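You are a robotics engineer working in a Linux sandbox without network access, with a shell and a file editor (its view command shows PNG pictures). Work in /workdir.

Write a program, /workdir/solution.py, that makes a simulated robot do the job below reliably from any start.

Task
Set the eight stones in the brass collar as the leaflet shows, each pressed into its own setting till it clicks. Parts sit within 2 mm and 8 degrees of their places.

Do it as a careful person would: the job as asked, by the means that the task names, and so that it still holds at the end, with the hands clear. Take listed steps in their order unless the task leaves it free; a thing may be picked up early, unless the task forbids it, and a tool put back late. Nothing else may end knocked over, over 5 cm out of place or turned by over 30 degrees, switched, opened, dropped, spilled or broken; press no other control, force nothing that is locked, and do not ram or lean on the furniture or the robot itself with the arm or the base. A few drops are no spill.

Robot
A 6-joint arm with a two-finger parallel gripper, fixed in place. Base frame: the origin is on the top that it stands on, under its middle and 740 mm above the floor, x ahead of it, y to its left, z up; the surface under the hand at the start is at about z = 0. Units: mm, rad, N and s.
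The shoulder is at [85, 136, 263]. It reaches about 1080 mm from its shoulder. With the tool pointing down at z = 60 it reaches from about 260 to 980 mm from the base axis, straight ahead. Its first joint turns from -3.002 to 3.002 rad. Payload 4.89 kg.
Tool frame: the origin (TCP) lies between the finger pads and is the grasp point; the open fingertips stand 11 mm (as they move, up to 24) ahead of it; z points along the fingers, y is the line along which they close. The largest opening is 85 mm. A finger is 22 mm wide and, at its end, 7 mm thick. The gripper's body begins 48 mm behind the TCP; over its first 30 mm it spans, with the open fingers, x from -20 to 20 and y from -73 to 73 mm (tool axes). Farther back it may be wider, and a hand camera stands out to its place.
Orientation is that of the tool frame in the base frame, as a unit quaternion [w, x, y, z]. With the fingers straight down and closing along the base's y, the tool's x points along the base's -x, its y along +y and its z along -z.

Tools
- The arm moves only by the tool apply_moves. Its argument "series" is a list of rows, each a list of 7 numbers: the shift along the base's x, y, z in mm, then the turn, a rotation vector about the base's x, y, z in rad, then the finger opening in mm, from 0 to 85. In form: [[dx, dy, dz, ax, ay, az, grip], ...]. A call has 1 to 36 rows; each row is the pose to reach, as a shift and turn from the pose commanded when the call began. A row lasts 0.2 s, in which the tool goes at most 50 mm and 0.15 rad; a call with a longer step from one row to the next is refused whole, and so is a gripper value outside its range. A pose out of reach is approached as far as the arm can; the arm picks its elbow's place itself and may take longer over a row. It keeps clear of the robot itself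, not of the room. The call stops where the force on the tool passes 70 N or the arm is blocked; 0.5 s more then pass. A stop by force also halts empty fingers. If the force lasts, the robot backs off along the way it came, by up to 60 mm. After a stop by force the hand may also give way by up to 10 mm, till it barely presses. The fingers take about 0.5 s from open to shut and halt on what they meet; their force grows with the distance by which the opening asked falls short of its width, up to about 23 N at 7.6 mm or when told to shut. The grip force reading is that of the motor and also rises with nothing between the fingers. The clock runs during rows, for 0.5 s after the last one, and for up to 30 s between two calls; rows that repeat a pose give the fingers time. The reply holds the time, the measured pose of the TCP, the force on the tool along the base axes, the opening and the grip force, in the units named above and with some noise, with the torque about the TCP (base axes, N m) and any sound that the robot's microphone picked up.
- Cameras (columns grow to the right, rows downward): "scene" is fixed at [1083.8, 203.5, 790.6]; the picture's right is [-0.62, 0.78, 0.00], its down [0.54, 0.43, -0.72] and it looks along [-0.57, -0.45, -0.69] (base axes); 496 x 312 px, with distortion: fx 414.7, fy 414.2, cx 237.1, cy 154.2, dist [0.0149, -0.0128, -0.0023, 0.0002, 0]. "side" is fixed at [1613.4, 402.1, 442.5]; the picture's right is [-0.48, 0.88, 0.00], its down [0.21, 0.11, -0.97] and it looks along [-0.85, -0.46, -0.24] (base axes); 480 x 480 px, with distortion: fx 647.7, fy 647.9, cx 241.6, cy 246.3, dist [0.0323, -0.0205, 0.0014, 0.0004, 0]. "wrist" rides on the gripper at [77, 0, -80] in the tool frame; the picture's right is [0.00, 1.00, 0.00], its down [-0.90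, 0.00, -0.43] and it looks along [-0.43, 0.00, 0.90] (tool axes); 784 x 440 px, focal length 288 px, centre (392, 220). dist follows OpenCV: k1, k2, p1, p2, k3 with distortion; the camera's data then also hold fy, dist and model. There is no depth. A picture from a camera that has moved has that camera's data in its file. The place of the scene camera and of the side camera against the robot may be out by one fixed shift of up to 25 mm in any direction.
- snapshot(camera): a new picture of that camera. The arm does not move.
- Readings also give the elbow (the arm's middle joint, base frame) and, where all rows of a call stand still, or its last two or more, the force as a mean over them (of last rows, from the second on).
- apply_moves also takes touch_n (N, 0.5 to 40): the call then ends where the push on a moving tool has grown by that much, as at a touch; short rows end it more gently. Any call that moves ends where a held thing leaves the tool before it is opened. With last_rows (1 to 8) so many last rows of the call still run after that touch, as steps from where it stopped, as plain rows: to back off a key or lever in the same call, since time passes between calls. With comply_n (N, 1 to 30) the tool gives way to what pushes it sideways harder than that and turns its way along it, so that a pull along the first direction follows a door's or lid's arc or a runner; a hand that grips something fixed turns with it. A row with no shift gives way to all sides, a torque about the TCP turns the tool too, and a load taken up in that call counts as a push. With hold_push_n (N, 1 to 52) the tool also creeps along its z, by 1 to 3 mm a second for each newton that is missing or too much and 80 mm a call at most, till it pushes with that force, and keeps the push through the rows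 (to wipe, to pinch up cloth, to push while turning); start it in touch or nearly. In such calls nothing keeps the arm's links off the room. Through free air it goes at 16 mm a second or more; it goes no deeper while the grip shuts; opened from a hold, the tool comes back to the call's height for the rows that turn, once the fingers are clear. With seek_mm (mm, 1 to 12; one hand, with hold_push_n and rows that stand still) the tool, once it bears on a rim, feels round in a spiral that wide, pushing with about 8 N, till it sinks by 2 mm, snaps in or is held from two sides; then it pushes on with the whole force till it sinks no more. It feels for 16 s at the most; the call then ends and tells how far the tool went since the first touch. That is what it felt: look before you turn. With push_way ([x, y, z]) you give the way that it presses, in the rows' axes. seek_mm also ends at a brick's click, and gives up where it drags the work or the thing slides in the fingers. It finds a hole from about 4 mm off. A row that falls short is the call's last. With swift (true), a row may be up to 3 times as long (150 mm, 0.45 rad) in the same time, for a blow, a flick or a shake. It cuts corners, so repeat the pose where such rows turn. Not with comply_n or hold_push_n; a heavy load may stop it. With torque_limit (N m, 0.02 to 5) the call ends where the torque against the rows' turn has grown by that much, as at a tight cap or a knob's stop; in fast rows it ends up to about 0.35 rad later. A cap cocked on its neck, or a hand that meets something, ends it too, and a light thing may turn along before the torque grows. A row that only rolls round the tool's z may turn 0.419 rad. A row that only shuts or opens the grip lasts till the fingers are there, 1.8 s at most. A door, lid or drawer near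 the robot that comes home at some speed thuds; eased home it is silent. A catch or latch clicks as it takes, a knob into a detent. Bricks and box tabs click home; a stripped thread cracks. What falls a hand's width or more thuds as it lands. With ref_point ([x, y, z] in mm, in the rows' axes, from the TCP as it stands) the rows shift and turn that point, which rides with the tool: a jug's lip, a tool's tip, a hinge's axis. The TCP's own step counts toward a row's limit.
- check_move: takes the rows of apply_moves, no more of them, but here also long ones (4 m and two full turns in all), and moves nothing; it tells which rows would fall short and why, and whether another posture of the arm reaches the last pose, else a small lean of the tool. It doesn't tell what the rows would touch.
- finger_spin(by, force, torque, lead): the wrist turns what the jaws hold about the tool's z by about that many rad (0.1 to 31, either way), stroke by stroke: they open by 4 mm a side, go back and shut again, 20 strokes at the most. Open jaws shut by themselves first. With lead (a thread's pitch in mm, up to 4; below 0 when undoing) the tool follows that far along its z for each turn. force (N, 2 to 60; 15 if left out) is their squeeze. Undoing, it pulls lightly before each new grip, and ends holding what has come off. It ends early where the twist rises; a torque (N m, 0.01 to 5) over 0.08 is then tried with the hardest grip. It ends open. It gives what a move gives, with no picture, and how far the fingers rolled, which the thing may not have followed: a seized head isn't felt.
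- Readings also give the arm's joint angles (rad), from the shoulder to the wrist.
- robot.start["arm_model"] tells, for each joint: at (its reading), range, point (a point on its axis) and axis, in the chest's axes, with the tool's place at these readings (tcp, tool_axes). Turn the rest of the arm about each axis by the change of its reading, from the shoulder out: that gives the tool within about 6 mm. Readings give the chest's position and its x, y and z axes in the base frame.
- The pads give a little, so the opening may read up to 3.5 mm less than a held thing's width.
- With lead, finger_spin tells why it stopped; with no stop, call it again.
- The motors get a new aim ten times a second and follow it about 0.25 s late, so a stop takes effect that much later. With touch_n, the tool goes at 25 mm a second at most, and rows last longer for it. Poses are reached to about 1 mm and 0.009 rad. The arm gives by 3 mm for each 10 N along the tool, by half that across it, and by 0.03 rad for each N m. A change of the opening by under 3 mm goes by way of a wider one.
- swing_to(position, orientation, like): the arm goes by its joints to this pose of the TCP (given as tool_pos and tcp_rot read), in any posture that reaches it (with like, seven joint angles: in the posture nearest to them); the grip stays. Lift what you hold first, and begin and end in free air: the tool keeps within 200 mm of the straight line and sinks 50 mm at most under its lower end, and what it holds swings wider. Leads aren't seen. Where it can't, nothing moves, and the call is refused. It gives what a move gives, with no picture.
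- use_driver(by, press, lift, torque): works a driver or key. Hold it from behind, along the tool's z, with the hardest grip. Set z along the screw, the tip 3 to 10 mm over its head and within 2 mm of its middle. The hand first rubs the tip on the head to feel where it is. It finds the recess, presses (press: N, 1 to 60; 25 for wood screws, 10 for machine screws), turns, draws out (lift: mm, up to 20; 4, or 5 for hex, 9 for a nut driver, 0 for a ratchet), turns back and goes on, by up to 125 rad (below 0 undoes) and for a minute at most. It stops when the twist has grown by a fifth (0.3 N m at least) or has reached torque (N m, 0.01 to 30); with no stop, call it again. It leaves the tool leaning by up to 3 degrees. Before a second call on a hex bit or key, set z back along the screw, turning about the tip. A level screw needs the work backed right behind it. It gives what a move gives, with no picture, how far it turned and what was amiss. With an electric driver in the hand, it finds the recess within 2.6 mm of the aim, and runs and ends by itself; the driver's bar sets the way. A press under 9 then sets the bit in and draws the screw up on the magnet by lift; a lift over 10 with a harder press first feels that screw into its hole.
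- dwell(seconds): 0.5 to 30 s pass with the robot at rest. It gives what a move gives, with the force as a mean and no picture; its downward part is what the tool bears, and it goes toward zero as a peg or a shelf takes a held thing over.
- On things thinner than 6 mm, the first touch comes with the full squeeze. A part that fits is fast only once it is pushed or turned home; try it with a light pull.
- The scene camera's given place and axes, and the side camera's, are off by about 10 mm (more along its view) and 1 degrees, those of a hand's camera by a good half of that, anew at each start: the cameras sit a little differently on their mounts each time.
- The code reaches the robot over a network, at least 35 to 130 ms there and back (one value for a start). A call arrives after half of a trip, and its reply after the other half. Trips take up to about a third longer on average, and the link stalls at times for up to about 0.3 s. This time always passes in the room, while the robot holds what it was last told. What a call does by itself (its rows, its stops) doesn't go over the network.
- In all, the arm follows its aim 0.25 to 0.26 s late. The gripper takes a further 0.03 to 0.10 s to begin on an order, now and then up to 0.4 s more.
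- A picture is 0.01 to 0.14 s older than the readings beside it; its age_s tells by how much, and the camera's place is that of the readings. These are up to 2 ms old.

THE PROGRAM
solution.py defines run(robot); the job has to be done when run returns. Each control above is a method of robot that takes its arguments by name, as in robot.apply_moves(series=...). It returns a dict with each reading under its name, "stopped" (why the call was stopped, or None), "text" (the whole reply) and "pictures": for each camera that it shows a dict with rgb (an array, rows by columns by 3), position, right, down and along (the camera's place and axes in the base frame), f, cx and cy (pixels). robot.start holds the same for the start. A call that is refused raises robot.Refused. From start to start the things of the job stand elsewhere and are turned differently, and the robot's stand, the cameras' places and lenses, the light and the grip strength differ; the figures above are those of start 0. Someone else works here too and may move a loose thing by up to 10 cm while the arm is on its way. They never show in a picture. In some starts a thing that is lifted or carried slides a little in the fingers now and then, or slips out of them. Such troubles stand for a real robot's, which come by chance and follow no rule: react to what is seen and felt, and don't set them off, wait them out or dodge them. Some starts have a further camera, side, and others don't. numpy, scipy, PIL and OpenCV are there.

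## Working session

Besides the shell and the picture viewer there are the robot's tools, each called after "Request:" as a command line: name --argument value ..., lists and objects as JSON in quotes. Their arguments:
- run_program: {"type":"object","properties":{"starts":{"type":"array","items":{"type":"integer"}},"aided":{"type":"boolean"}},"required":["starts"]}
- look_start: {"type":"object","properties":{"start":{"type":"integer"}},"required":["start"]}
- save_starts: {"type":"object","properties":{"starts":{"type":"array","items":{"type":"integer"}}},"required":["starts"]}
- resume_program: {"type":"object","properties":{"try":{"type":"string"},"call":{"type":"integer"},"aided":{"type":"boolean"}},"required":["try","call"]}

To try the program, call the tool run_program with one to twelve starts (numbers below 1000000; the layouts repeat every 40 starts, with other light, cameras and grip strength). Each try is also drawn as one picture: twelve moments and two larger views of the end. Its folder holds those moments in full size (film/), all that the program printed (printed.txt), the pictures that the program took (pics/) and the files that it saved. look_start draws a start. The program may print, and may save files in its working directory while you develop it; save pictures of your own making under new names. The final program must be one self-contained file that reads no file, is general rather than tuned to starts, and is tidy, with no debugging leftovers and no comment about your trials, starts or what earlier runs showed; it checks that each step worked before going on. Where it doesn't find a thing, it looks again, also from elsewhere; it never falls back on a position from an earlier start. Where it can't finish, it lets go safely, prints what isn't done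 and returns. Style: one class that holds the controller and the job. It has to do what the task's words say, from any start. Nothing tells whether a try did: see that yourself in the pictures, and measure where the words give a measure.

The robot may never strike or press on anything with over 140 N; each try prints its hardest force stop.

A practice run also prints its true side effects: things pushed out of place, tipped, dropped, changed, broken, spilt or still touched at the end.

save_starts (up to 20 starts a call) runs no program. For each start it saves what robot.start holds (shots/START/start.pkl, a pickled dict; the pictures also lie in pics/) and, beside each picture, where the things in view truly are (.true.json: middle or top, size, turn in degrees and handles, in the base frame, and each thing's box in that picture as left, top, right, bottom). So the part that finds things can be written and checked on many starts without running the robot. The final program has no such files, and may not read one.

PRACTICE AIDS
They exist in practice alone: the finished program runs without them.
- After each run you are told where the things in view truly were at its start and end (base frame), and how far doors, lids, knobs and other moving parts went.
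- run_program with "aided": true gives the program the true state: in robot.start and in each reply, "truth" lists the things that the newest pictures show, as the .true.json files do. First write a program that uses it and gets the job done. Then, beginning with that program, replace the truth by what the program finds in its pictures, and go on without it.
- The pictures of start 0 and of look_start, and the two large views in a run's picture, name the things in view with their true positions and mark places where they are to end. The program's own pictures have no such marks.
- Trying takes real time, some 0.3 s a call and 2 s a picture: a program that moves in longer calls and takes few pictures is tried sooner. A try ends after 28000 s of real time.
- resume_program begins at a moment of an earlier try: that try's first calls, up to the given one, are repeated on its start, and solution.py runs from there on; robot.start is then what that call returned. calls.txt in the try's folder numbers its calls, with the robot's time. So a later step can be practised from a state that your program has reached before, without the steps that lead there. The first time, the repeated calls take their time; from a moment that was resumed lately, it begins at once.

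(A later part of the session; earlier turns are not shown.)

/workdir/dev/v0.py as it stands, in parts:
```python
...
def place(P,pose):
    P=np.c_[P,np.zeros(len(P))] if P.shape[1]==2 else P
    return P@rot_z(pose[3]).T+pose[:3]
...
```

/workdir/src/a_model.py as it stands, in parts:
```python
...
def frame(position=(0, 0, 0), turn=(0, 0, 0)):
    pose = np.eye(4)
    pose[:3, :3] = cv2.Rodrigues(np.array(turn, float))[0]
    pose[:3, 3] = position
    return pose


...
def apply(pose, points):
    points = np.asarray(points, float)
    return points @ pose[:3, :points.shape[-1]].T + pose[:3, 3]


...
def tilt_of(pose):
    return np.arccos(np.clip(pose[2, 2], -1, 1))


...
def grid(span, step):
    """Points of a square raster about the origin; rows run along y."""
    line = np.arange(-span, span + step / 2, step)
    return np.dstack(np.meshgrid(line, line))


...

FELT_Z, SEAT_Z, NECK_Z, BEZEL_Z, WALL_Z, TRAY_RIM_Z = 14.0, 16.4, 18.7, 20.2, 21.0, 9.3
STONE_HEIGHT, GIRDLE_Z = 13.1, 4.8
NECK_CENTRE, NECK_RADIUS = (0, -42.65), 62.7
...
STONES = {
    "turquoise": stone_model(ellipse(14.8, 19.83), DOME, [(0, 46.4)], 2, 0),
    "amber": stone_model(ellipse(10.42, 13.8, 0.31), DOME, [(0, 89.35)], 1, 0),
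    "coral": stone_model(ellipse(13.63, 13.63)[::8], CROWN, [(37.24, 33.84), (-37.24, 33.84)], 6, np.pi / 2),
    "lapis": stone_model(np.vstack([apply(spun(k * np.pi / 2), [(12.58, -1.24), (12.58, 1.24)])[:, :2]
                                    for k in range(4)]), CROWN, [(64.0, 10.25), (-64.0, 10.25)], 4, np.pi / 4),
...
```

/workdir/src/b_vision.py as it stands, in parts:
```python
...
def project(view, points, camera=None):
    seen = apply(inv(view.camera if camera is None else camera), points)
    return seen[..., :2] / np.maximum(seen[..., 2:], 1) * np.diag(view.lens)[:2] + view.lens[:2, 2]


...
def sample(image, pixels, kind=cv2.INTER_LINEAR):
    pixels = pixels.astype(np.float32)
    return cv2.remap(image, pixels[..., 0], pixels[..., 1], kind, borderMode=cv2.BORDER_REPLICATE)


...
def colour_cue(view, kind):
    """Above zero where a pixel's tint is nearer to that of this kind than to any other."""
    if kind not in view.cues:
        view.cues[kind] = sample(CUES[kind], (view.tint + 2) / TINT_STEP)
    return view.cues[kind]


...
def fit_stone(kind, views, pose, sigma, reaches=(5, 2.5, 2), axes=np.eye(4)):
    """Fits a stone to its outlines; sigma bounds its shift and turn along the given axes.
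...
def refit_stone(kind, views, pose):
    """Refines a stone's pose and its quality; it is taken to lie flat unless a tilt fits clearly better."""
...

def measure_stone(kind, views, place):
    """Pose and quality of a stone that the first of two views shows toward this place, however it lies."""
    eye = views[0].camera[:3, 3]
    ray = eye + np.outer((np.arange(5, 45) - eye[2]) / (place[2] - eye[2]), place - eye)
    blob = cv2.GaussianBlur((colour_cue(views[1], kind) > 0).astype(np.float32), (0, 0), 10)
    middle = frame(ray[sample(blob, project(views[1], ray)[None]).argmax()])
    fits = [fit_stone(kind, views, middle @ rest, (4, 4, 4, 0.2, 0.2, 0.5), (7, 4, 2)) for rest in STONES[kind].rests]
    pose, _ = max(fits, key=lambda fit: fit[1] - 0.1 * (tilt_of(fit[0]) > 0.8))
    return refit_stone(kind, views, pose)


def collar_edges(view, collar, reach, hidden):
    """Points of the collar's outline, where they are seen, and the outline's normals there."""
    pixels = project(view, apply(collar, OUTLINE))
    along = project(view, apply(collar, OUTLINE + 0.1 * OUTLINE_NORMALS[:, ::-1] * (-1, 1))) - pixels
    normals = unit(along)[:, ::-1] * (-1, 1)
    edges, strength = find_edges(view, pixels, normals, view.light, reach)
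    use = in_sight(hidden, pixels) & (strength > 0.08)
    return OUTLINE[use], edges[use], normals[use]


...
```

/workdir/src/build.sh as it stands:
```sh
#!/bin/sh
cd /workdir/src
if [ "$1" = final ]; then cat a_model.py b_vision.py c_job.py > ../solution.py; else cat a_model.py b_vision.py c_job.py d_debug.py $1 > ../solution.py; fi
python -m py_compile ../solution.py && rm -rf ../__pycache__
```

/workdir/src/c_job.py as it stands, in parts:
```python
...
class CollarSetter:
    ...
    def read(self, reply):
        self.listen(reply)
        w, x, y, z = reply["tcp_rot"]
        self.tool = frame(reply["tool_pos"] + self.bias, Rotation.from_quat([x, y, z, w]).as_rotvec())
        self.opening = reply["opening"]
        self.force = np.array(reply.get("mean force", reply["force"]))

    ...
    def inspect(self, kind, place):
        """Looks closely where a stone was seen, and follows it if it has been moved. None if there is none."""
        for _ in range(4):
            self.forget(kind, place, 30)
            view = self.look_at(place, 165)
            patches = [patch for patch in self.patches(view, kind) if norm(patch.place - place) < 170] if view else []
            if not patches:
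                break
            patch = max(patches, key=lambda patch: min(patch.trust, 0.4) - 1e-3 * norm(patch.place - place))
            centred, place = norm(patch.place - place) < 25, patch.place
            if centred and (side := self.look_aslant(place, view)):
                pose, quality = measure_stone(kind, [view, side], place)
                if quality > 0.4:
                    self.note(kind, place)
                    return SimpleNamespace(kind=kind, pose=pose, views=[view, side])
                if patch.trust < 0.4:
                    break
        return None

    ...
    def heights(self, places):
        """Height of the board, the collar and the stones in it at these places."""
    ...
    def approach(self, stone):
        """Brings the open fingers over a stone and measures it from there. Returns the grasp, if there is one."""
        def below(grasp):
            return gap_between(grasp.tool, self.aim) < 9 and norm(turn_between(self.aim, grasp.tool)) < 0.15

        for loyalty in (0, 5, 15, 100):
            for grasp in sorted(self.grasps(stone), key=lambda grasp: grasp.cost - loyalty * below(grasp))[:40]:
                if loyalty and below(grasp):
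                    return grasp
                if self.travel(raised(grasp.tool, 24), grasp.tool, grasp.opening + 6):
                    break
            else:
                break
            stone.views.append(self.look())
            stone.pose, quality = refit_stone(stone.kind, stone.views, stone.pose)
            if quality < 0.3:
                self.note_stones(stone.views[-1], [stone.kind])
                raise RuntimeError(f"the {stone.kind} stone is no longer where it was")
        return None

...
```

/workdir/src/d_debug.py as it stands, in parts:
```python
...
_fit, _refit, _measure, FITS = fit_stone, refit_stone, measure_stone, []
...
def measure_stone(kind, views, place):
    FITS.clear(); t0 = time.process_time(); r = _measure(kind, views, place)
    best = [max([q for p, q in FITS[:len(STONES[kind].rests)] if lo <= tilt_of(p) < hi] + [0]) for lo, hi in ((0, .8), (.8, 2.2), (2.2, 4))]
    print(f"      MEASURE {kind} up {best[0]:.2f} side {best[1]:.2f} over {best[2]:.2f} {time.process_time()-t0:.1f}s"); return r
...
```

```bash
cd /workdir/src; python - <<'EOF'
s=open('b_vision.py').read()
old=s[s.index('def measure_stone'):s.index('def collar_edges')]
new='''def measure_stone(kind, views, place, floors):
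    """Pose and quality of a stone that the first of two views shows toward this place, however it lies.

    Face down it has the same outlines as face up, but they stand higher over the floor, whose bounds are given.
    """
    def likelihood(fit):
        bottom = apply(fit[0], STONES[kind].solid)[:, 2].min() - 0.6
        return fit[1] - 0.15 * (tilt_of(fit[0]) > 0.8) - 0.1 * max(abs(bottom - np.clip(bottom, *floors)) - 1.5, 0)

    eye = views[0].camera[:3, 3]
    ray = eye + np.outer((np.arange(5, 45) - eye[2]) / (place[2] - eye[2]), place - eye)
    blob = cv2.GaussianBlur((colour_cue(views[1], kind) > 0).astype(np.float32), (0, 0), 10)
    middle = frame(ray[sample(blob, project(views[1], ray)[None]).argmax()])
    fits = [fit_stone(kind, views, middle @ rest, (4, 4, 4, 0.2, 0.2, 0.5), (7, 4, 2)) for rest in STONES[kind].rests]
    return refit_stone(kind, views, max(fits, key=likelihood)[0])


'''
s=s.replace(old,new); open('b_vision.py','w').write(s)
s=open('c_job.py').read()
s=s.replace('''                pose, quality = measure_stone(kind, [view, side], place)
                if quality > 0.4:
''','''                floor = self.heights(grid(10, 2) + place[:2])
                pose, quality = measure_stone(kind, [view, side], place, (floor.min(), max(floor.max(), TRAY_Z)))
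                if quality > (0.25 if patch.trust > 0.55 else 0.45):
''')
s=s.replace("if quality < 0.3:\n                self.note_stones","if quality < 0.2:\n                self.note_stones")
open('c_job.py','w').write(s)
s=open('a_model.py').read()
s=s.replace("FELT_Z, SEAT_Z, NECK_Z, BEZEL_Z, WALL_Z, TRAY_RIM_Z = 14.0, 16.4, 18.7, 20.2, 21.0, 9.3\n","FELT_Z, SEAT_Z, NECK_Z, BEZEL_Z, WALL_Z = 14.0, 16.4, 18.7, 20.2, 21.0\nTRAY_Z, TRAY_RIM_Z = 4.0, 9.3\n")
open('a_model.py','w').write(s)
s=open('d_debug.py').read()
s=s.replace("def measure_stone(kind, views, place):","def measure_stone(kind, views, place, floors):").replace("_measure(kind, views, place)","_measure(kind, views, place, floors)")
open('d_debug.py','w').write(s)
EOF
./build.sh
```

```text
(no output)
```

Request:
run_program --starts '[0,13]' --aided true

```text
start 0: the program ran to its end; ended at 719 s after 744 calls; force stops 0; side effects: none; picture: runs/013_start0/film.png
truly, at the start (base frame, mm): oval turquoise stone middle [658.0, -93.0, 7.0], turned -54.0 degrees; teardrop amber stone middle [182.0, -47.0, 7.0], turned 96.0 degrees; six-sided coral stone middle [316.0, -388.0, 7.0], turned -125.0 degrees; six-sided coral stone middle [580.0, -393.0, 7.0], turned 49.0 degrees; square lapis stone middle [886.0, -267.0, 7.0], turned 119.0 degrees; square lapis stone middle [254.0, -439.0, 7.0], turned -51.0 degrees; round jade stone middle [595.0, -191.0, 7.0], turned -114.0 degrees; round jade stone middle [257.0, -114.0, 11.0], turned -144.0 degrees; stone tray middle [228.0, -162.0, 5.0], turned 159.0 degrees; brass collar middle [450.0, -302.0, 17.0], turned 180.0 degrees
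truly, at the end (base frame, mm): oval turquoise stone middle [450.0, -256.0, 23.0], turned -1.0 degrees; teardrop amber stone middle [450.0, -213.0, 23.0], turned -179.0 degrees; six-sided coral stone middle [488.0, -268.0, 23.0], turned 180.0 degrees; six-sided coral stone middle [413.0, -268.0, 23.0], turned -119.0 degrees; square lapis stone middle [515.0, -291.0, 23.0], turned 0.0 degrees; square lapis stone middle [386.0, -292.0, 23.0], turned 91.0 degrees; round jade stone middle [375.0, -321.0, 23.0], turned 103.0 degrees; round jade stone middle [526.0, -320.0, 23.0], turned 36.0 degrees; brass collar middle [451.0, -302.0, 17.0], turned -180.0 degrees; stone tray middle [710.0, -290.0, 5.0], turned 180.0 degrees; stone tray middle [230.0, -164.0, 5.0], turned 159.0 degrees; leaflet middle [361.0, -603.0, 133.0], turned -175.0 degrees
q 0.72  (free tilt 5.1 q 0.72)
      MEASURE jade up 0.69 side 0.42 over 0.71 0.2s
      grasps 72 best cost 16.6 ready False open 8.0 lean 26 0.3s
    look #81 t=649.2 approach/set_stone tool [ 261.14 -121.75   55.43]
      refit jade n=3 [258.9 -116.1 4.4 yaw -8.2 tilt 0.0] q 0.48  (free tilt 2.3 q 0.59)
      grasps 67 best cost 14.8 ready False open 8.0 lean 26 0.5s
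    look #82 t=653.3 approach/set_stone tool [ 261.05 -119.88   57.7 ]
      refit jade n=4 [258.9 -116.0 4.5 yaw -16.0 tilt 0.0] q 0.38  (free tilt 2.8 q 0.39)
      grasps 67 best cost 14.8 ready False open 8.0 lean 26 0.6s
   t=653.3 PICK cost 14.8 ready False cramped False lean 26 tilt 0
   t=662.0 held [10.97 -0.   27.74] op 17.4 width 17.6
   t=662.0 ASIDE
   t=668.0 heard None stop stopped in row 5: the force on the tool changed by as much a z 48.5 F [-0.5, -0.8, 1.2] op 17.4
      aside lean 26
== t=670.6 jade clicks 7
    look #83 t=674.0 look_at/inspect tool [ 457.94 -297.81  108.14]
    look #84 t=676.1 look_at/look_aslant tool [ 455.58 -397.83   80.02]
      refit jade n=2 [451.7 -349.9 19.4 yaw 3.2 tilt 6.1] q 0.52  (free tilt 6.1 q 0.52)
      MEASURE jade up 0.52 side 0.53 over 0.53 0.2s
      grasps 251 best cost 12.9 ready False open 8.0 lean 1 0.2s
    look #85 t=686.5 approach/set_stone tool [ 453.67 -352.71   70.3 ]
      refit jade n=3 [452.2 -350.4 19.8 yaw -0.5 tilt 0.0] q 0.43  (free tilt 3.3 q 0.54)
      grasps 250 best cost 0.1 ready True open 8.0 lean 0 0.5s
   t=686.5 PICK cost 0.1 ready True cramped False lean 0 tilt 0
   t=696.3 held [ 0.77  0.   28.23] op 18.1 width 17.6
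    look #86 t=704.8 insert/set_stone tool [ 529.16 -322.75   53.52]
      HOLD jade True moved [-0.11  0.09  0.  ] turn -0.1 q 0.65
      collar [450.3 -302.5 16.4 yaw 0.9 tilt 0.0] moved [[-0.5, -1.5], [-0.5, -1.5], [-0.5, -1.5]]
        steer off [-0.52 -0.11  5.95] aim [-2.12  2.33  6.27] F [-0.5 -0.3  1. ]
        steer off [-0.52 -0.11  6.05] aim [-1.85  2.38  5.27] F [ 0.1 -0.2 -0.7]
        steer off [-0.42 -0.01  4.85] aim [-1.59  2.44  4.27] F [ 0.5  0.  -0.4]
        steer off [-0.52 -0.01  3.95] aim [-1.38  2.44  3.27] F [-0.6  0.5 -0.4]
        steer off [0.38 0.59 2.35] aim [-1.12  2.45  2.27] F [-0.6 -0.9  0.3]
   t=712.0 heard snap stop  z 45.4 F [-0.2, -0.6, -0.7] op 18.1
        steer off [0.08 0.39 1.05] aim [-1.31  2.15  1.27] F [-0.2 -0.6 -0.7]
    look #87 t=717.9 look_at/check_collar tool [ 487.76 -296.93  163.07]
All eight stones are set.
END t 718.8 clicks 8 looks 88

start 13: the program ran to its end; ended at 3253 s after 4319 calls; force stops 0; side effects: none; picture: runs/013_start13/film.png
truly, at the start (base frame, mm): oval turquoise stone middle [691.0, -39.0, 7.0], turned 68.0 degrees; teardrop amber stone middle [274.0, -254.0, 11.0], turned -3.0 degrees; six-sided coral stone middle [336.0, -362.0, 7.0], turned 57.0 degrees; six-sided coral stone middle [632.0, -301.0, 7.0], turned -171.0 degrees; square lapis stone middle [500.0, -59.0, 7.0], turned 66.0 degrees; square lapis stone middle [176.0, -92.0, 7.0], turned 155.0 degrees; round jade stone middle [691.0, -349.0, 7.0], turned 18.0 degrees; round jade stone middle [130.0, -310.0, 7.0], turned 9.0 degrees; brass collar middle [500.0, -252.0, 17.0], turned 180.0 degrees; leaflet middle [464.0, -525.0, 133.0], turned 178.0 degrees; stone tray middle [760.0, -240.0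, 5.0], turned -180.0 degrees; stone tray middle [249.0, -219.0, 5.0], turned 180.0 degrees
truly, at the end (base frame, mm): oval turquoise stone middle [500.0, -206.0, 23.0], turned 179.0 degrees; teardrop amber stone middle [500.0, -163.0, 23.0], turned -179.0 degrees; six-sided coral stone middle [538.0, -219.0, 23.0], turned 0.0 degrees; six-sided coral stone middle [463.0, -219.0, 23.0], turned 1.0 degrees; square lapis stone middle [437.0, -243.0, 23.0], turned 1.0 degrees; square lapis stone middle [565.0, -242.0, 23.0], turned -89.0 degrees; round jade stone middle [425.0, -272.0, 23.0], turned -68.0 degrees; round jade stone middle [130.0, -310.0, 7.0], turned 9.0 degrees; stone tray middle [249.0, -219.0, 5.0], turned 180.0 degrees; brass collar middle [501.0, -253.0, 17.0], turned -180.0 degrees; pack of brass sheet middle [70.0, -610.0, 25.0], turned -177.0 degrees; leaflet middle [464.0, -525.0, 133.0], turned 178.0 degrees
ade n=2 [129.7 -309.1 -0.3 yaw 6.3 tilt 0.0] q 0.16  (free tilt 1.0 q 0.14)
      MEASURE jade up 0.19 side 0.39 over 0.24 0.2s
    look #936 t=3194.5 look_at/inspect tool [ 110.9  -353.67   98.66]
    look #937 t=3196.8 look_at/look_aslant tool [ 157.47 -263.67   70.57]
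      refit jade n=2 [129.3 -309.0 -0.0 yaw -0.4 tilt 0.0] q 0.14  (free tilt 1.0 q 0.14)
      MEASURE jade up 0.13 side 0.38 over 0.17 0.2s
    look #938 t=3199.3 look_at/inspect tool [ 109.59 -353.71   97.4 ]
    look #939 t=3201.6 look_at/look_aslant tool [ 157.61 -264.59   71.17]
      refit jade n=2 [129.5 -309.0 0.2 yaw -5.3 tilt 0.0] q 0.17  (free tilt 1.8 q 0.18)
      MEASURE jade up 0.18 side 0.37 over 0.20 0.2s
    look #940 t=3204.7 look_at/inspect tool [ 355.51 -330.58   97.36]
    look #941 t=3207.8 look_at/<genexpr> tool [ 397.08 -398.34  168.93]
    look #942 t=3210.5 look_at/<genexpr> tool [ 178.75 -402.39  169.81]
    look #943 t=3214.5 look_at/<genexpr> tool [ 391.85 -140.68  167.5 ]
    look #944 t=3218.6 look_at/<genexpr> tool [ 616.01 -394.21  168.62]
    look #945 t=3222.2 look_at/<genexpr> tool [ 612.21 -135.13  168.83]
    look #946 t=3225.8 look_at/<genexpr> tool [ 838.22 -391.5   168.71]
    look #947 t=3228.8 look_at/<genexpr> tool [ 832.35 -131.5   168.91]
    look #948 t=3233.9 look_at/inspect tool [ 134.98 -357.78   98.07]
    look #949 t=3236.4 look_at/look_aslant tool [ 159.16 -265.16   71.48]
      refit jade n=2 [129.5 -309.6 -0.7 yaw -0.6 tilt 0.0] q 0.17  (free tilt 1.2 q 0.18)
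      MEASURE jade up 0.20 side 0.44 over 0.22 0.2s
    look #950 t=3238.9 look_at/inspect tool [ 111.35 -354.77   97.79]
    look #951 t=3241.2 look_at/look_aslant tool [ 157.96 -265.47   71.18]
      refit jade n=2 [129.3 -309.1 0.1 yaw 6.3 tilt 0.0] q 0.19  (free tilt 1.4 q 0.20)
      MEASURE jade up 0.19 side 0.38 over 0.19 0.2s
    look #952 t=3243.8 look_at/inspect tool [ 111.38 -353.99   99.39]
    look #953 t=3246.2 look_at/look_aslant tool [ 158.07 -264.97   71.08]
      refit jade n=2 [129.5 -309.2 -0.2 yaw 9.1 tilt 0.0] q 0.19  (free tilt 1.4 q 0.14)
      MEASURE jade up 0.20 side 0.40 over 0.31 0.2s
    look #954 t=3248.6 look_at/inspect tool [ 110.26 -354.35   97.87]
    look #955 t=3250.9 look_at/look_aslant tool [ 157.96 -265.16   70.97]
      refit jade n=2 [129.5 -309.0 -0.1 yaw 1.3 tilt 0.0] q 0.17  (free tilt 1.8 q 0.14)
      MEASURE jade up 0.16 side 0.33 over 0.19 0.2s
Trouble: no loose jade stone is in sight
Not set: jade
END t 3253.1 clicks 7 looks 956
```

```bash
cd /workdir; cat > dev/sm.sh <<'EOF'
#!/bin/sh
# summary of a run
grep -v "steer\|look #\|grasps " $1/printed.txt | cut -c1-${2:-150}
EOF
chmod +x dev/sm.sh; dev/sm.sh runs/013_start0 | head -230
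```

```text
mount [ 1.87  0.45 -1.95] [  1.55   1.54 -11.47] collar [450.3 -302.0 16.4 yaw 0.5 tilt 0.0]
leaflet [356.3 -512.9 0.0 yaw 5.0 tilt 0.0] 215.0 [-96.0 -210.0 0.0 yaw 4.5 tilt 0.0] [('lapis', [887.0, -266.0], 0.62), ('turquoise', [657.0, -91.0],
== t=45.1 turquoise clicks 0
      refit turquoise n=2 [658.2 -92.9 0.4 yaw 126.0 tilt 7.9] q 0.50  (free tilt 7.9 q 0.50)
      MEASURE turquoise up 0.59 side 0.22 over 0.58 0.3s
      refit turquoise n=3 [657.4 -92.4 0.5 yaw 126.2 tilt 0.0] q 0.29  (free tilt 5.0 q 0.37)
      refit turquoise n=4 [657.5 -92.5 0.2 yaw 126.2 tilt 0.0] q 0.26  (free tilt 1.2 q 0.28)
   t=62.5 PICK cost 0.0 ready True cramped False lean 0 tilt 0
   t=70.0 held [-0.05 -0.   27.42] op 29.9 width 29.6
      HOLD turquoise True moved [0.04 0.49 0.  ] turn 5.1 q 0.73
      collar [449.9 -302.1 16.4 yaw 0.5 tilt 0.0] moved [[-0.4, -0.1], [-0.5, -0.1], [-0.5, -0.0]]
   t=80.6 heard snap stop  z 44.8 F [-0.2, -0.2, -1.7] op 29.7
== t=83.6 amber clicks 1
      refit amber n=2 [181.2 -47.2 0.5 yaw -80.7 tilt 0.0] q 0.76  (free tilt 3.2 q 0.78)
      MEASURE amber up 0.78 side 0.41 over 0.77 0.7s
      refit amber n=3 [181.2 -46.8 0.2 yaw -83.2 tilt 0.0] q 0.57  (free tilt 5.5 q 0.61)
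   t=109.5 DRAG
   t=114.4 heard None stop stopped in row 8: the force on the tool changed by as much a z 38.1 F [0.4, 0.5, 0.1] op 0.0
== t=118.0 amber clicks 1
      refit amber n=2 [181.2 -48.2 0.9 yaw -92.8 tilt 0.0] q 0.69  (free tilt 2.1 q 0.69)
      MEASURE amber up 0.71 side 0.32 over 0.74 0.6s
      refit amber n=3 [181.2 -48.5 0.9 yaw -92.5 tilt 7.4] q 0.63  (free tilt 7.4 q 0.63)
      refit amber n=4 [181.0 -48.3 0.7 yaw -93.4 tilt 7.0] q 0.51  (free tilt 7.0 q 0.51)
   t=145.2 PICK cost 38.3 ready False cramped False lean 42 tilt 7
   t=150.0 heard None stop stopped in row 4: the force on the tool changed by as much a z 31.6 F [0.5, 0.8, 1.0] op 30.2
Trouble: the fingers met something beside the amber stone
== t=151.3 amber clicks 1
      refit amber n=2 [181.1 -48.6 0.6 yaw -89.9 tilt 0.0] q 0.83  (free tilt 1.6 q 0.83)
      MEASURE amber up 0.84 side 0.37 over 0.84 0.7s
      refit amber n=3 [180.5 -49.1 0.2 yaw -92.3 tilt 8.2] q 0.61  (free tilt 8.2 q 0.61)
      refit amber n=4 [180.6 -48.7 0.2 yaw -94.2 tilt 8.9] q 0.50  (free tilt 8.9 q 0.50)
   t=174.7 DRAG
   t=181.5 heard None stop stopped in row 8: the force on the tool changed by as much a z 38.2 F [0.8, 0.0, 1.9] op 0.0
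== t=185.1 amber clicks 1
Trouble: the arm fell short of its aim
== t=189.2 amber clicks 1
      refit amber n=2 [181.1 -48.3 0.7 yaw -95.3 tilt 0.0] q 0.58  (free tilt 1.3 q 0.63)
      MEASURE amber up 0.78 side 0.33 over 0.82 0.6s
      refit amber n=3 [180.7 -48.8 0.3 yaw -96.8 tilt 7.9] q 0.52  (free tilt 7.9 q 0.52)
      refit amber n=4 [180.8 -48.5 0.2 yaw -98.2 tilt 7.4] q 0.42  (free tilt 7.4 q 0.42)
   t=222.9 PICK cost 40.9 ready False cramped False lean 42 tilt 7
   t=226.9 heard None stop stopped in row 4: the force on the tool changed by as much a z 28.9 F [0.3, 0.0, 0.3] op 29.5
   t=231.8 held [-13.36   0.89  25.6 ] op 22.3 width 21.9
   t=231.8 ASIDE
   t=238.4 heard None stop stopped in row 5: the force on the tool changed by as much a z 47.9 F [0.3, 0.1, 0.2] op 22.3
      aside lean 42
== t=241.0 amber clicks 1
      refit amber n=2 [451.6 -349.2 18.7 yaw -104.3 tilt 0.0] q 0.68  (free tilt 6.3 q 0.54)
      MEASURE amber up 0.68 side 0.34 over 0.64 0.6s
      refit amber n=3 [451.7 -348.9 19.1 yaw -102.7 tilt 0.0] q 0.34  (free tilt 3.7 q 0.51)
   t=248.4 PICK cost 0.0 ready True cramped False lean 0 tilt 0
   t=257.2 held [-3.76 -0.   27.7 ] op 21.5 width 21.7
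      HOLD amber True moved [ 0.    0.31 -0.  ] turn -0.3 q 0.62
      collar [450.1 -301.7 16.4 yaw 0.4 tilt 0.0] moved [[0.4, 0.3], [0.2, 0.2], [0.2, 0.5]]
   t=280.4 heard snap stop  z 53.9 F [-0.1, -0.9, 0.0] op 0.1
   t=281.6 PRESS amber -> True
== t=281.6 coral clicks 2
      refit coral n=2 [316.0 -386.5 -0.5 yaw -4.7 tilt 0.0] q 0.64  (free tilt 2.2 q 0.73)
      MEASURE coral up 0.68 side 0.42 over 0.64 0.2s
      refit coral n=3 [316.0 -386.5 -0.4 yaw -5.0 tilt 0.0] q 0.62  (free tilt 2.5 q 0.66)
   t=289.3 PICK cost 0.1 ready True cramped False lean 0 tilt 0
   t=296.8 held [-0.64  0.   27.75] op 23.9 width 23.6
      HOLD coral True moved [-0.07 -0.04 -0.  ] turn -0.8 q 0.69
      collar [450.0 -302.1 16.4 yaw 0.3 tilt 0.0] moved [[0.0, -0.3], [-0.1, -0.5], [-0.1, -0.2]]
   t=319.2 heard snap stop  z 53.4 F [0.1, 0.1, 0.5] op 0.0
   t=320.4 PRESS coral -> True
== t=320.4 coral clicks 3
      refit coral n=2 [580.6 -391.7 -0.2 yaw -9.7 tilt 5.5] q 0.67  (free tilt 5.5 q 0.67)
      MEASURE coral up 0.69 side 0.33 over 0.73 0.2s
      refit coral n=3 [580.3 -391.8 -0.0 yaw -10.6 tilt 0.0] q 0.33  (free tilt 3.8 q 0.36)
   t=330.0 PICK cost 0.1 ready True cramped False lean 0 tilt 0
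   t=336.1 held [-0.24  0.   28.1 ] op 23.9 width 23.6
      HOLD coral True moved [-0.02  0.2  -0.  ] turn 0.5 q 0.86
      collar [449.9 -302.0 16.4 yaw 0.6 tilt 0.0] moved [[-0.5, 0.0], [-0.0, 0.4], [-0.0, -0.4]]
   t=352.1 heard snap stop  z 44.7 F [-2.2, 1.0, 4.9] op 23.9
== t=355.1 lapis clicks 4
      refit lapis n=2 [253.7 -437.6 -0.3 yaw 39.6 tilt 0.0] q 0.90  (free tilt 1.1 q 0.89)
      MEASURE lapis up 0.92 side 0.44 over 0.92 0.2s
      refit lapis n=3 [253.7 -437.7 -0.2 yaw 39.5 tilt 0.0] q 0.82  (free tilt 0.5 q 0.83)
   t=370.0 PICK cost 0.2 ready True cramped False lean 0 tilt 0
   t=378.0 held [-0.18  0.   28.73] op 19.8 width 19.5
      HOLD lapis True moved [-0.11  0.11 -0.  ] turn -0.1 q 0.81
      collar [451.1 -301.6 16.4 yaw 0.7 tilt 0.0] moved [[1.0, 0.4], [1.1, 0.5], [1.1, 0.3]]
   t=395.3 heard snap stop  z 45.0 F [-2.8, -0.2, 4.0] op 19.8
== t=398.3 lapis clicks 5
      refit lapis n=2 [885.7 -266.7 1.0 yaw 28.9 tilt 0.0] q 0.57  (free tilt 1.0 q 0.56)
      MEASURE lapis up 0.72 side 0.37 over 0.56 0.2s
      refit lapis n=3 [885.6 -266.7 0.9 yaw 28.9 tilt 0.0] q 0.58  (free tilt 1.3 q 0.59)
   t=409.4 PICK cost 0.2 ready True cramped False lean 0 tilt 0
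   t=418.9 held [ 0.49 -0.   28.03] op 20.1 width 19.5
   t=421.1 heard None stop stopped in row 4: the held thing left the tool; the commande z 67.4 F [-0.2, 0.3, 0.8] op 0.0
Trouble: stopped in row 4: the held thing left the tool
== t=421.8 lapis clicks 5
      refit lapis n=2 [842.6 -271.8 -0.3 yaw 25.9 tilt 0.0] q 0.39  (free tilt 6.3 q 0.46)
      MEASURE lapis up 0.44 side 0.39 over 0.43 0.2s
      refit lapis n=3 [842.7 -271.9 0.2 yaw 25.8 tilt 0.0] q 0.47  (free tilt 3.3 q 0.46)
   t=431.5 PICK cost 0.2 ready True cramped False lean 0 tilt 0
   t=437.4 held [-0.27 -0.   28.3 ] op 20.2 width 19.5
   t=440.4 heard None stop stopped in row 8: the held thing left the tool; the commande z 66.4 F [-0.3, -0.1, 0.3] op 0.0
Trouble: stopped in row 8: the held thing left the tool
== t=441.1 lapis clicks 5
      refit lapis n=2 [665.4 -287.6 4.1 yaw 52.0 tilt 0.0] q 0.80  (free tilt 2.5 q 0.79)
      MEASURE lapis up 0.81 side 0.48 over 0.80 0.2s
      refit lapis n=3 [665.4 -287.4 4.2 yaw 52.3 tilt 0.0] q 0.61  (free tilt 2.2 q 0.56)
   t=449.4 PICK cost 0.2 ready True cramped False lean 0 tilt 0
   t=458.9 held [-0.54 -0.   28.47] op 19.8 width 19.5
   t=461.9 heard None stop stopped in row 8: the held thing left the tool; the commande z 66.8 F [-0.6, -0.1, -0.2] op 0.1
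Trouble: stopped in row 8: the held thing left the tool
== t=462.7 lapis clicks 5
      refit lapis n=2 [575.4 -264.0 7.1 yaw 1.0 tilt 0.0] q 0.31  (free tilt 7.6 q 0.31)
      MEASURE lapis up 0.31 side 0.50 over 0.34 0.2s
      refit lapis n=3 [575.4 -264.0 6.8 yaw 1.0 tilt 0.0] q 0.32  (free tilt 6.9 q 0.31)
   t=472.8 PICK cost 5.9 ready True cramped False lean 0 tilt 0
   t=480.4 held [-6.23 -0.   28.31] op 20.4 width 19.5
      HOLD lapis False moved [-0.41  0.36  0.  ] turn 0.9 q 0.21
   t=485.9 ASIDE
   t=490.1 heard None stop stopped in row 3: the force on the tool changed by as much a z 54.1 F [-0.5, -0.6, 0.5] op 20.4
      aside lean 0
== t=492.7 lapis clicks 5
      refit lapis n=2 [451.4 -344.9 28.7 yaw -131.0 tilt 85.6] q 0.59  (free tilt 85.6 q 0.59)
      MEASURE lapis up 0.14 side 0.53 over 0.30 0.2s
      refit lapis n=3 [450.9 -345.3 29.1 yaw -132.3 tilt 85.7] q 0.33  (free tilt 85.7 q 0.33)
      refit lapis n=4 [450.8 -345.4 29.1 yaw -132.3 tilt 85.9] q 0.30  (free tilt 85.9 q 0.30)
   t=508.9 PICK cost 18.4 ready False cramped False lean 17 tilt 86
   t=516.8 held [ 2.71  0.   21.14] op 19.9 width 19.5
   t=516.8 ASIDE
   t=524.5 heard None stop stopped in row 6: the force on the tool changed by as much a z 38.1 F [0.5, -0.8, 0.7] op 19.9
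      aside lean 69
== t=527.1 lapis clicks 5
      refit lapis n=2 [450.3 -347.1 18.8 yaw 57.9 tilt 0.0] q 0.52  (free tilt 2.3 q 0.51)
      MEASURE lapis up 0.51 side 0.40 over 0.44 0.2s
      refit lapis n=3 [450.5 -347.6 19.2 yaw 59.4 tilt 0.0] q 0.28  (free tilt 0.4 q 0.29)
   t=538.9 PICK cost 0.2 ready True cramped False lean 0 tilt 0
   t=546.8 held [-0.63  0.   27.97] op 20.0 width 19.5
      HOLD lapis True moved [-0.6  0.4  0. ] turn -0.4 q 0.84
      collar [451.3 -301.9 16.4 yaw 0.7 tilt 0.0] moved [[0.2, -0.3], [0.2, -0.3], [0.2, -0.2]]
   t=569.2 heard snap stop  z 53.4 F [0.0, -0.3, 2.1] op 0.0
   t=570.4 PRESS lapis -> True
== t=570.4 jade clicks 6
      refit jade n=2 [596.9 -190.7 -0.6 yaw 2.1 tilt 8.8] q 0.58  (free tilt 8.8 q 0.58)
      MEASURE jade up 0.51 side 0.50 over 0.63 0.2s
      refit jade n=3 [596.4 -190.5 -0.4 yaw 0.1 tilt 5.5] q 0.49  (free tilt 5.5 q 0.49)
   t=578.6 PICK cost 12.1 ready False cramped False lean 0 tilt 5
   t=586.0 held [-0.98  0.   27.92] op 18.0 width 17.6
   t=586.0 ASIDE
   t=591.4 heard None stop stopped in row 5: the force on the tool changed by as much a z 46.7 F [-0.3, -0.2, 0.0] op 18.0
      aside lean 5
== t=594.0 jade clicks 6
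      refit jade n=2 [450.5 -347.5 19.7 yaw 5.6 tilt 0.0] q 0.63  (free tilt 7.3 q 0.52)
      MEASURE jade up 0.58 side 0.54 over 0.54 0.2s
      refit jade n=3 [450.3 -347.2 19.8 yaw 8.5 tilt 0.0] q 0.44  (free tilt 0.9 q 0.41)
   t=602.7 PICK cost 0.1 ready True cramped False lean 0 tilt 0
   t=610.2 held [ 0.32  0.   28.55] op 18.0 width 17.6
      HOLD jade True moved [-0.16  0.3  -0.  ] turn 0.0 q 0.61
      collar [450.8 -301.0 16.4 yaw 0.9 tilt 0.0] moved [[-0.8, 0.9], [-0.4, 1.2], [-0.4, 0.6]]
   t=623.4 heard snap stop  z 45.7 F [0.5, -0.9, -1.1] op 18.0
== t=626.2 jade clicks 7
      refit jade n=2 [258.4 -116.5 4.1 yaw -5.4 tilt 5.1] q 0.72  (free tilt 5.1 q 0.72)
      MEASURE jade up 0.69 side 0.42 over 0.71 0.2s
      refit jade n=3 [258.9 -116.1 4.4 yaw -8.2 tilt 0.0] q 0.48  (free tilt 2.3 q 0.59)
      refit jade n=4 [258.9 -116.0 4.5 yaw -16.0 tilt 0.0] q 0.38  (free tilt 2.8 q 0.39)
   t=653.3 PICK cost 14.8 ready False cramped False lean 26 tilt 0
   t=662.0 held [10.97 -0.   27.74] op 17.4 width 17.6
   t=662.0 ASIDE
   t=668.0 heard None stop stopped in row 5: the force on the tool changed by as much a z 48.5 F [-0.5, -0.8, 1.2] op 17.4
      aside lean 26
== t=670.6 jade clicks 7
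      refit jade n=2 [451.7 -349.9 19.4 yaw 3.2 tilt 6.1] q 0.52  (free tilt 6.1 q 0.52)
      MEASURE jade up 0.52 side 0.53 over 0.53 0.2s
      refit jade n=3 [452.2 -350.4 19.8 yaw -0.5 tilt 0.0] q 0.43  (free tilt 3.3 q 0.54)
   t=686.5 PICK cost 0.1 ready True cramped False lean 0 tilt 0
   t=696.3 held [ 0.77  0.   28.23] op 18.1 width 17.6
      HOLD jade True moved [-0.11  0.09  0.  ] turn -0.1 q 0.65
      collar [450.3 -302.5 16.4 yaw 0.9 tilt 0.0] moved [[-0.5, -1.5], [-0.5, -1.5], [-0.5, -1.5]]
   t=712.0 heard snap stop  z 45.4 F [-0.2, -0.6, -0.7] op 18.1
All eight stones are set.
END t 718.8 clicks 8 looks 88
```

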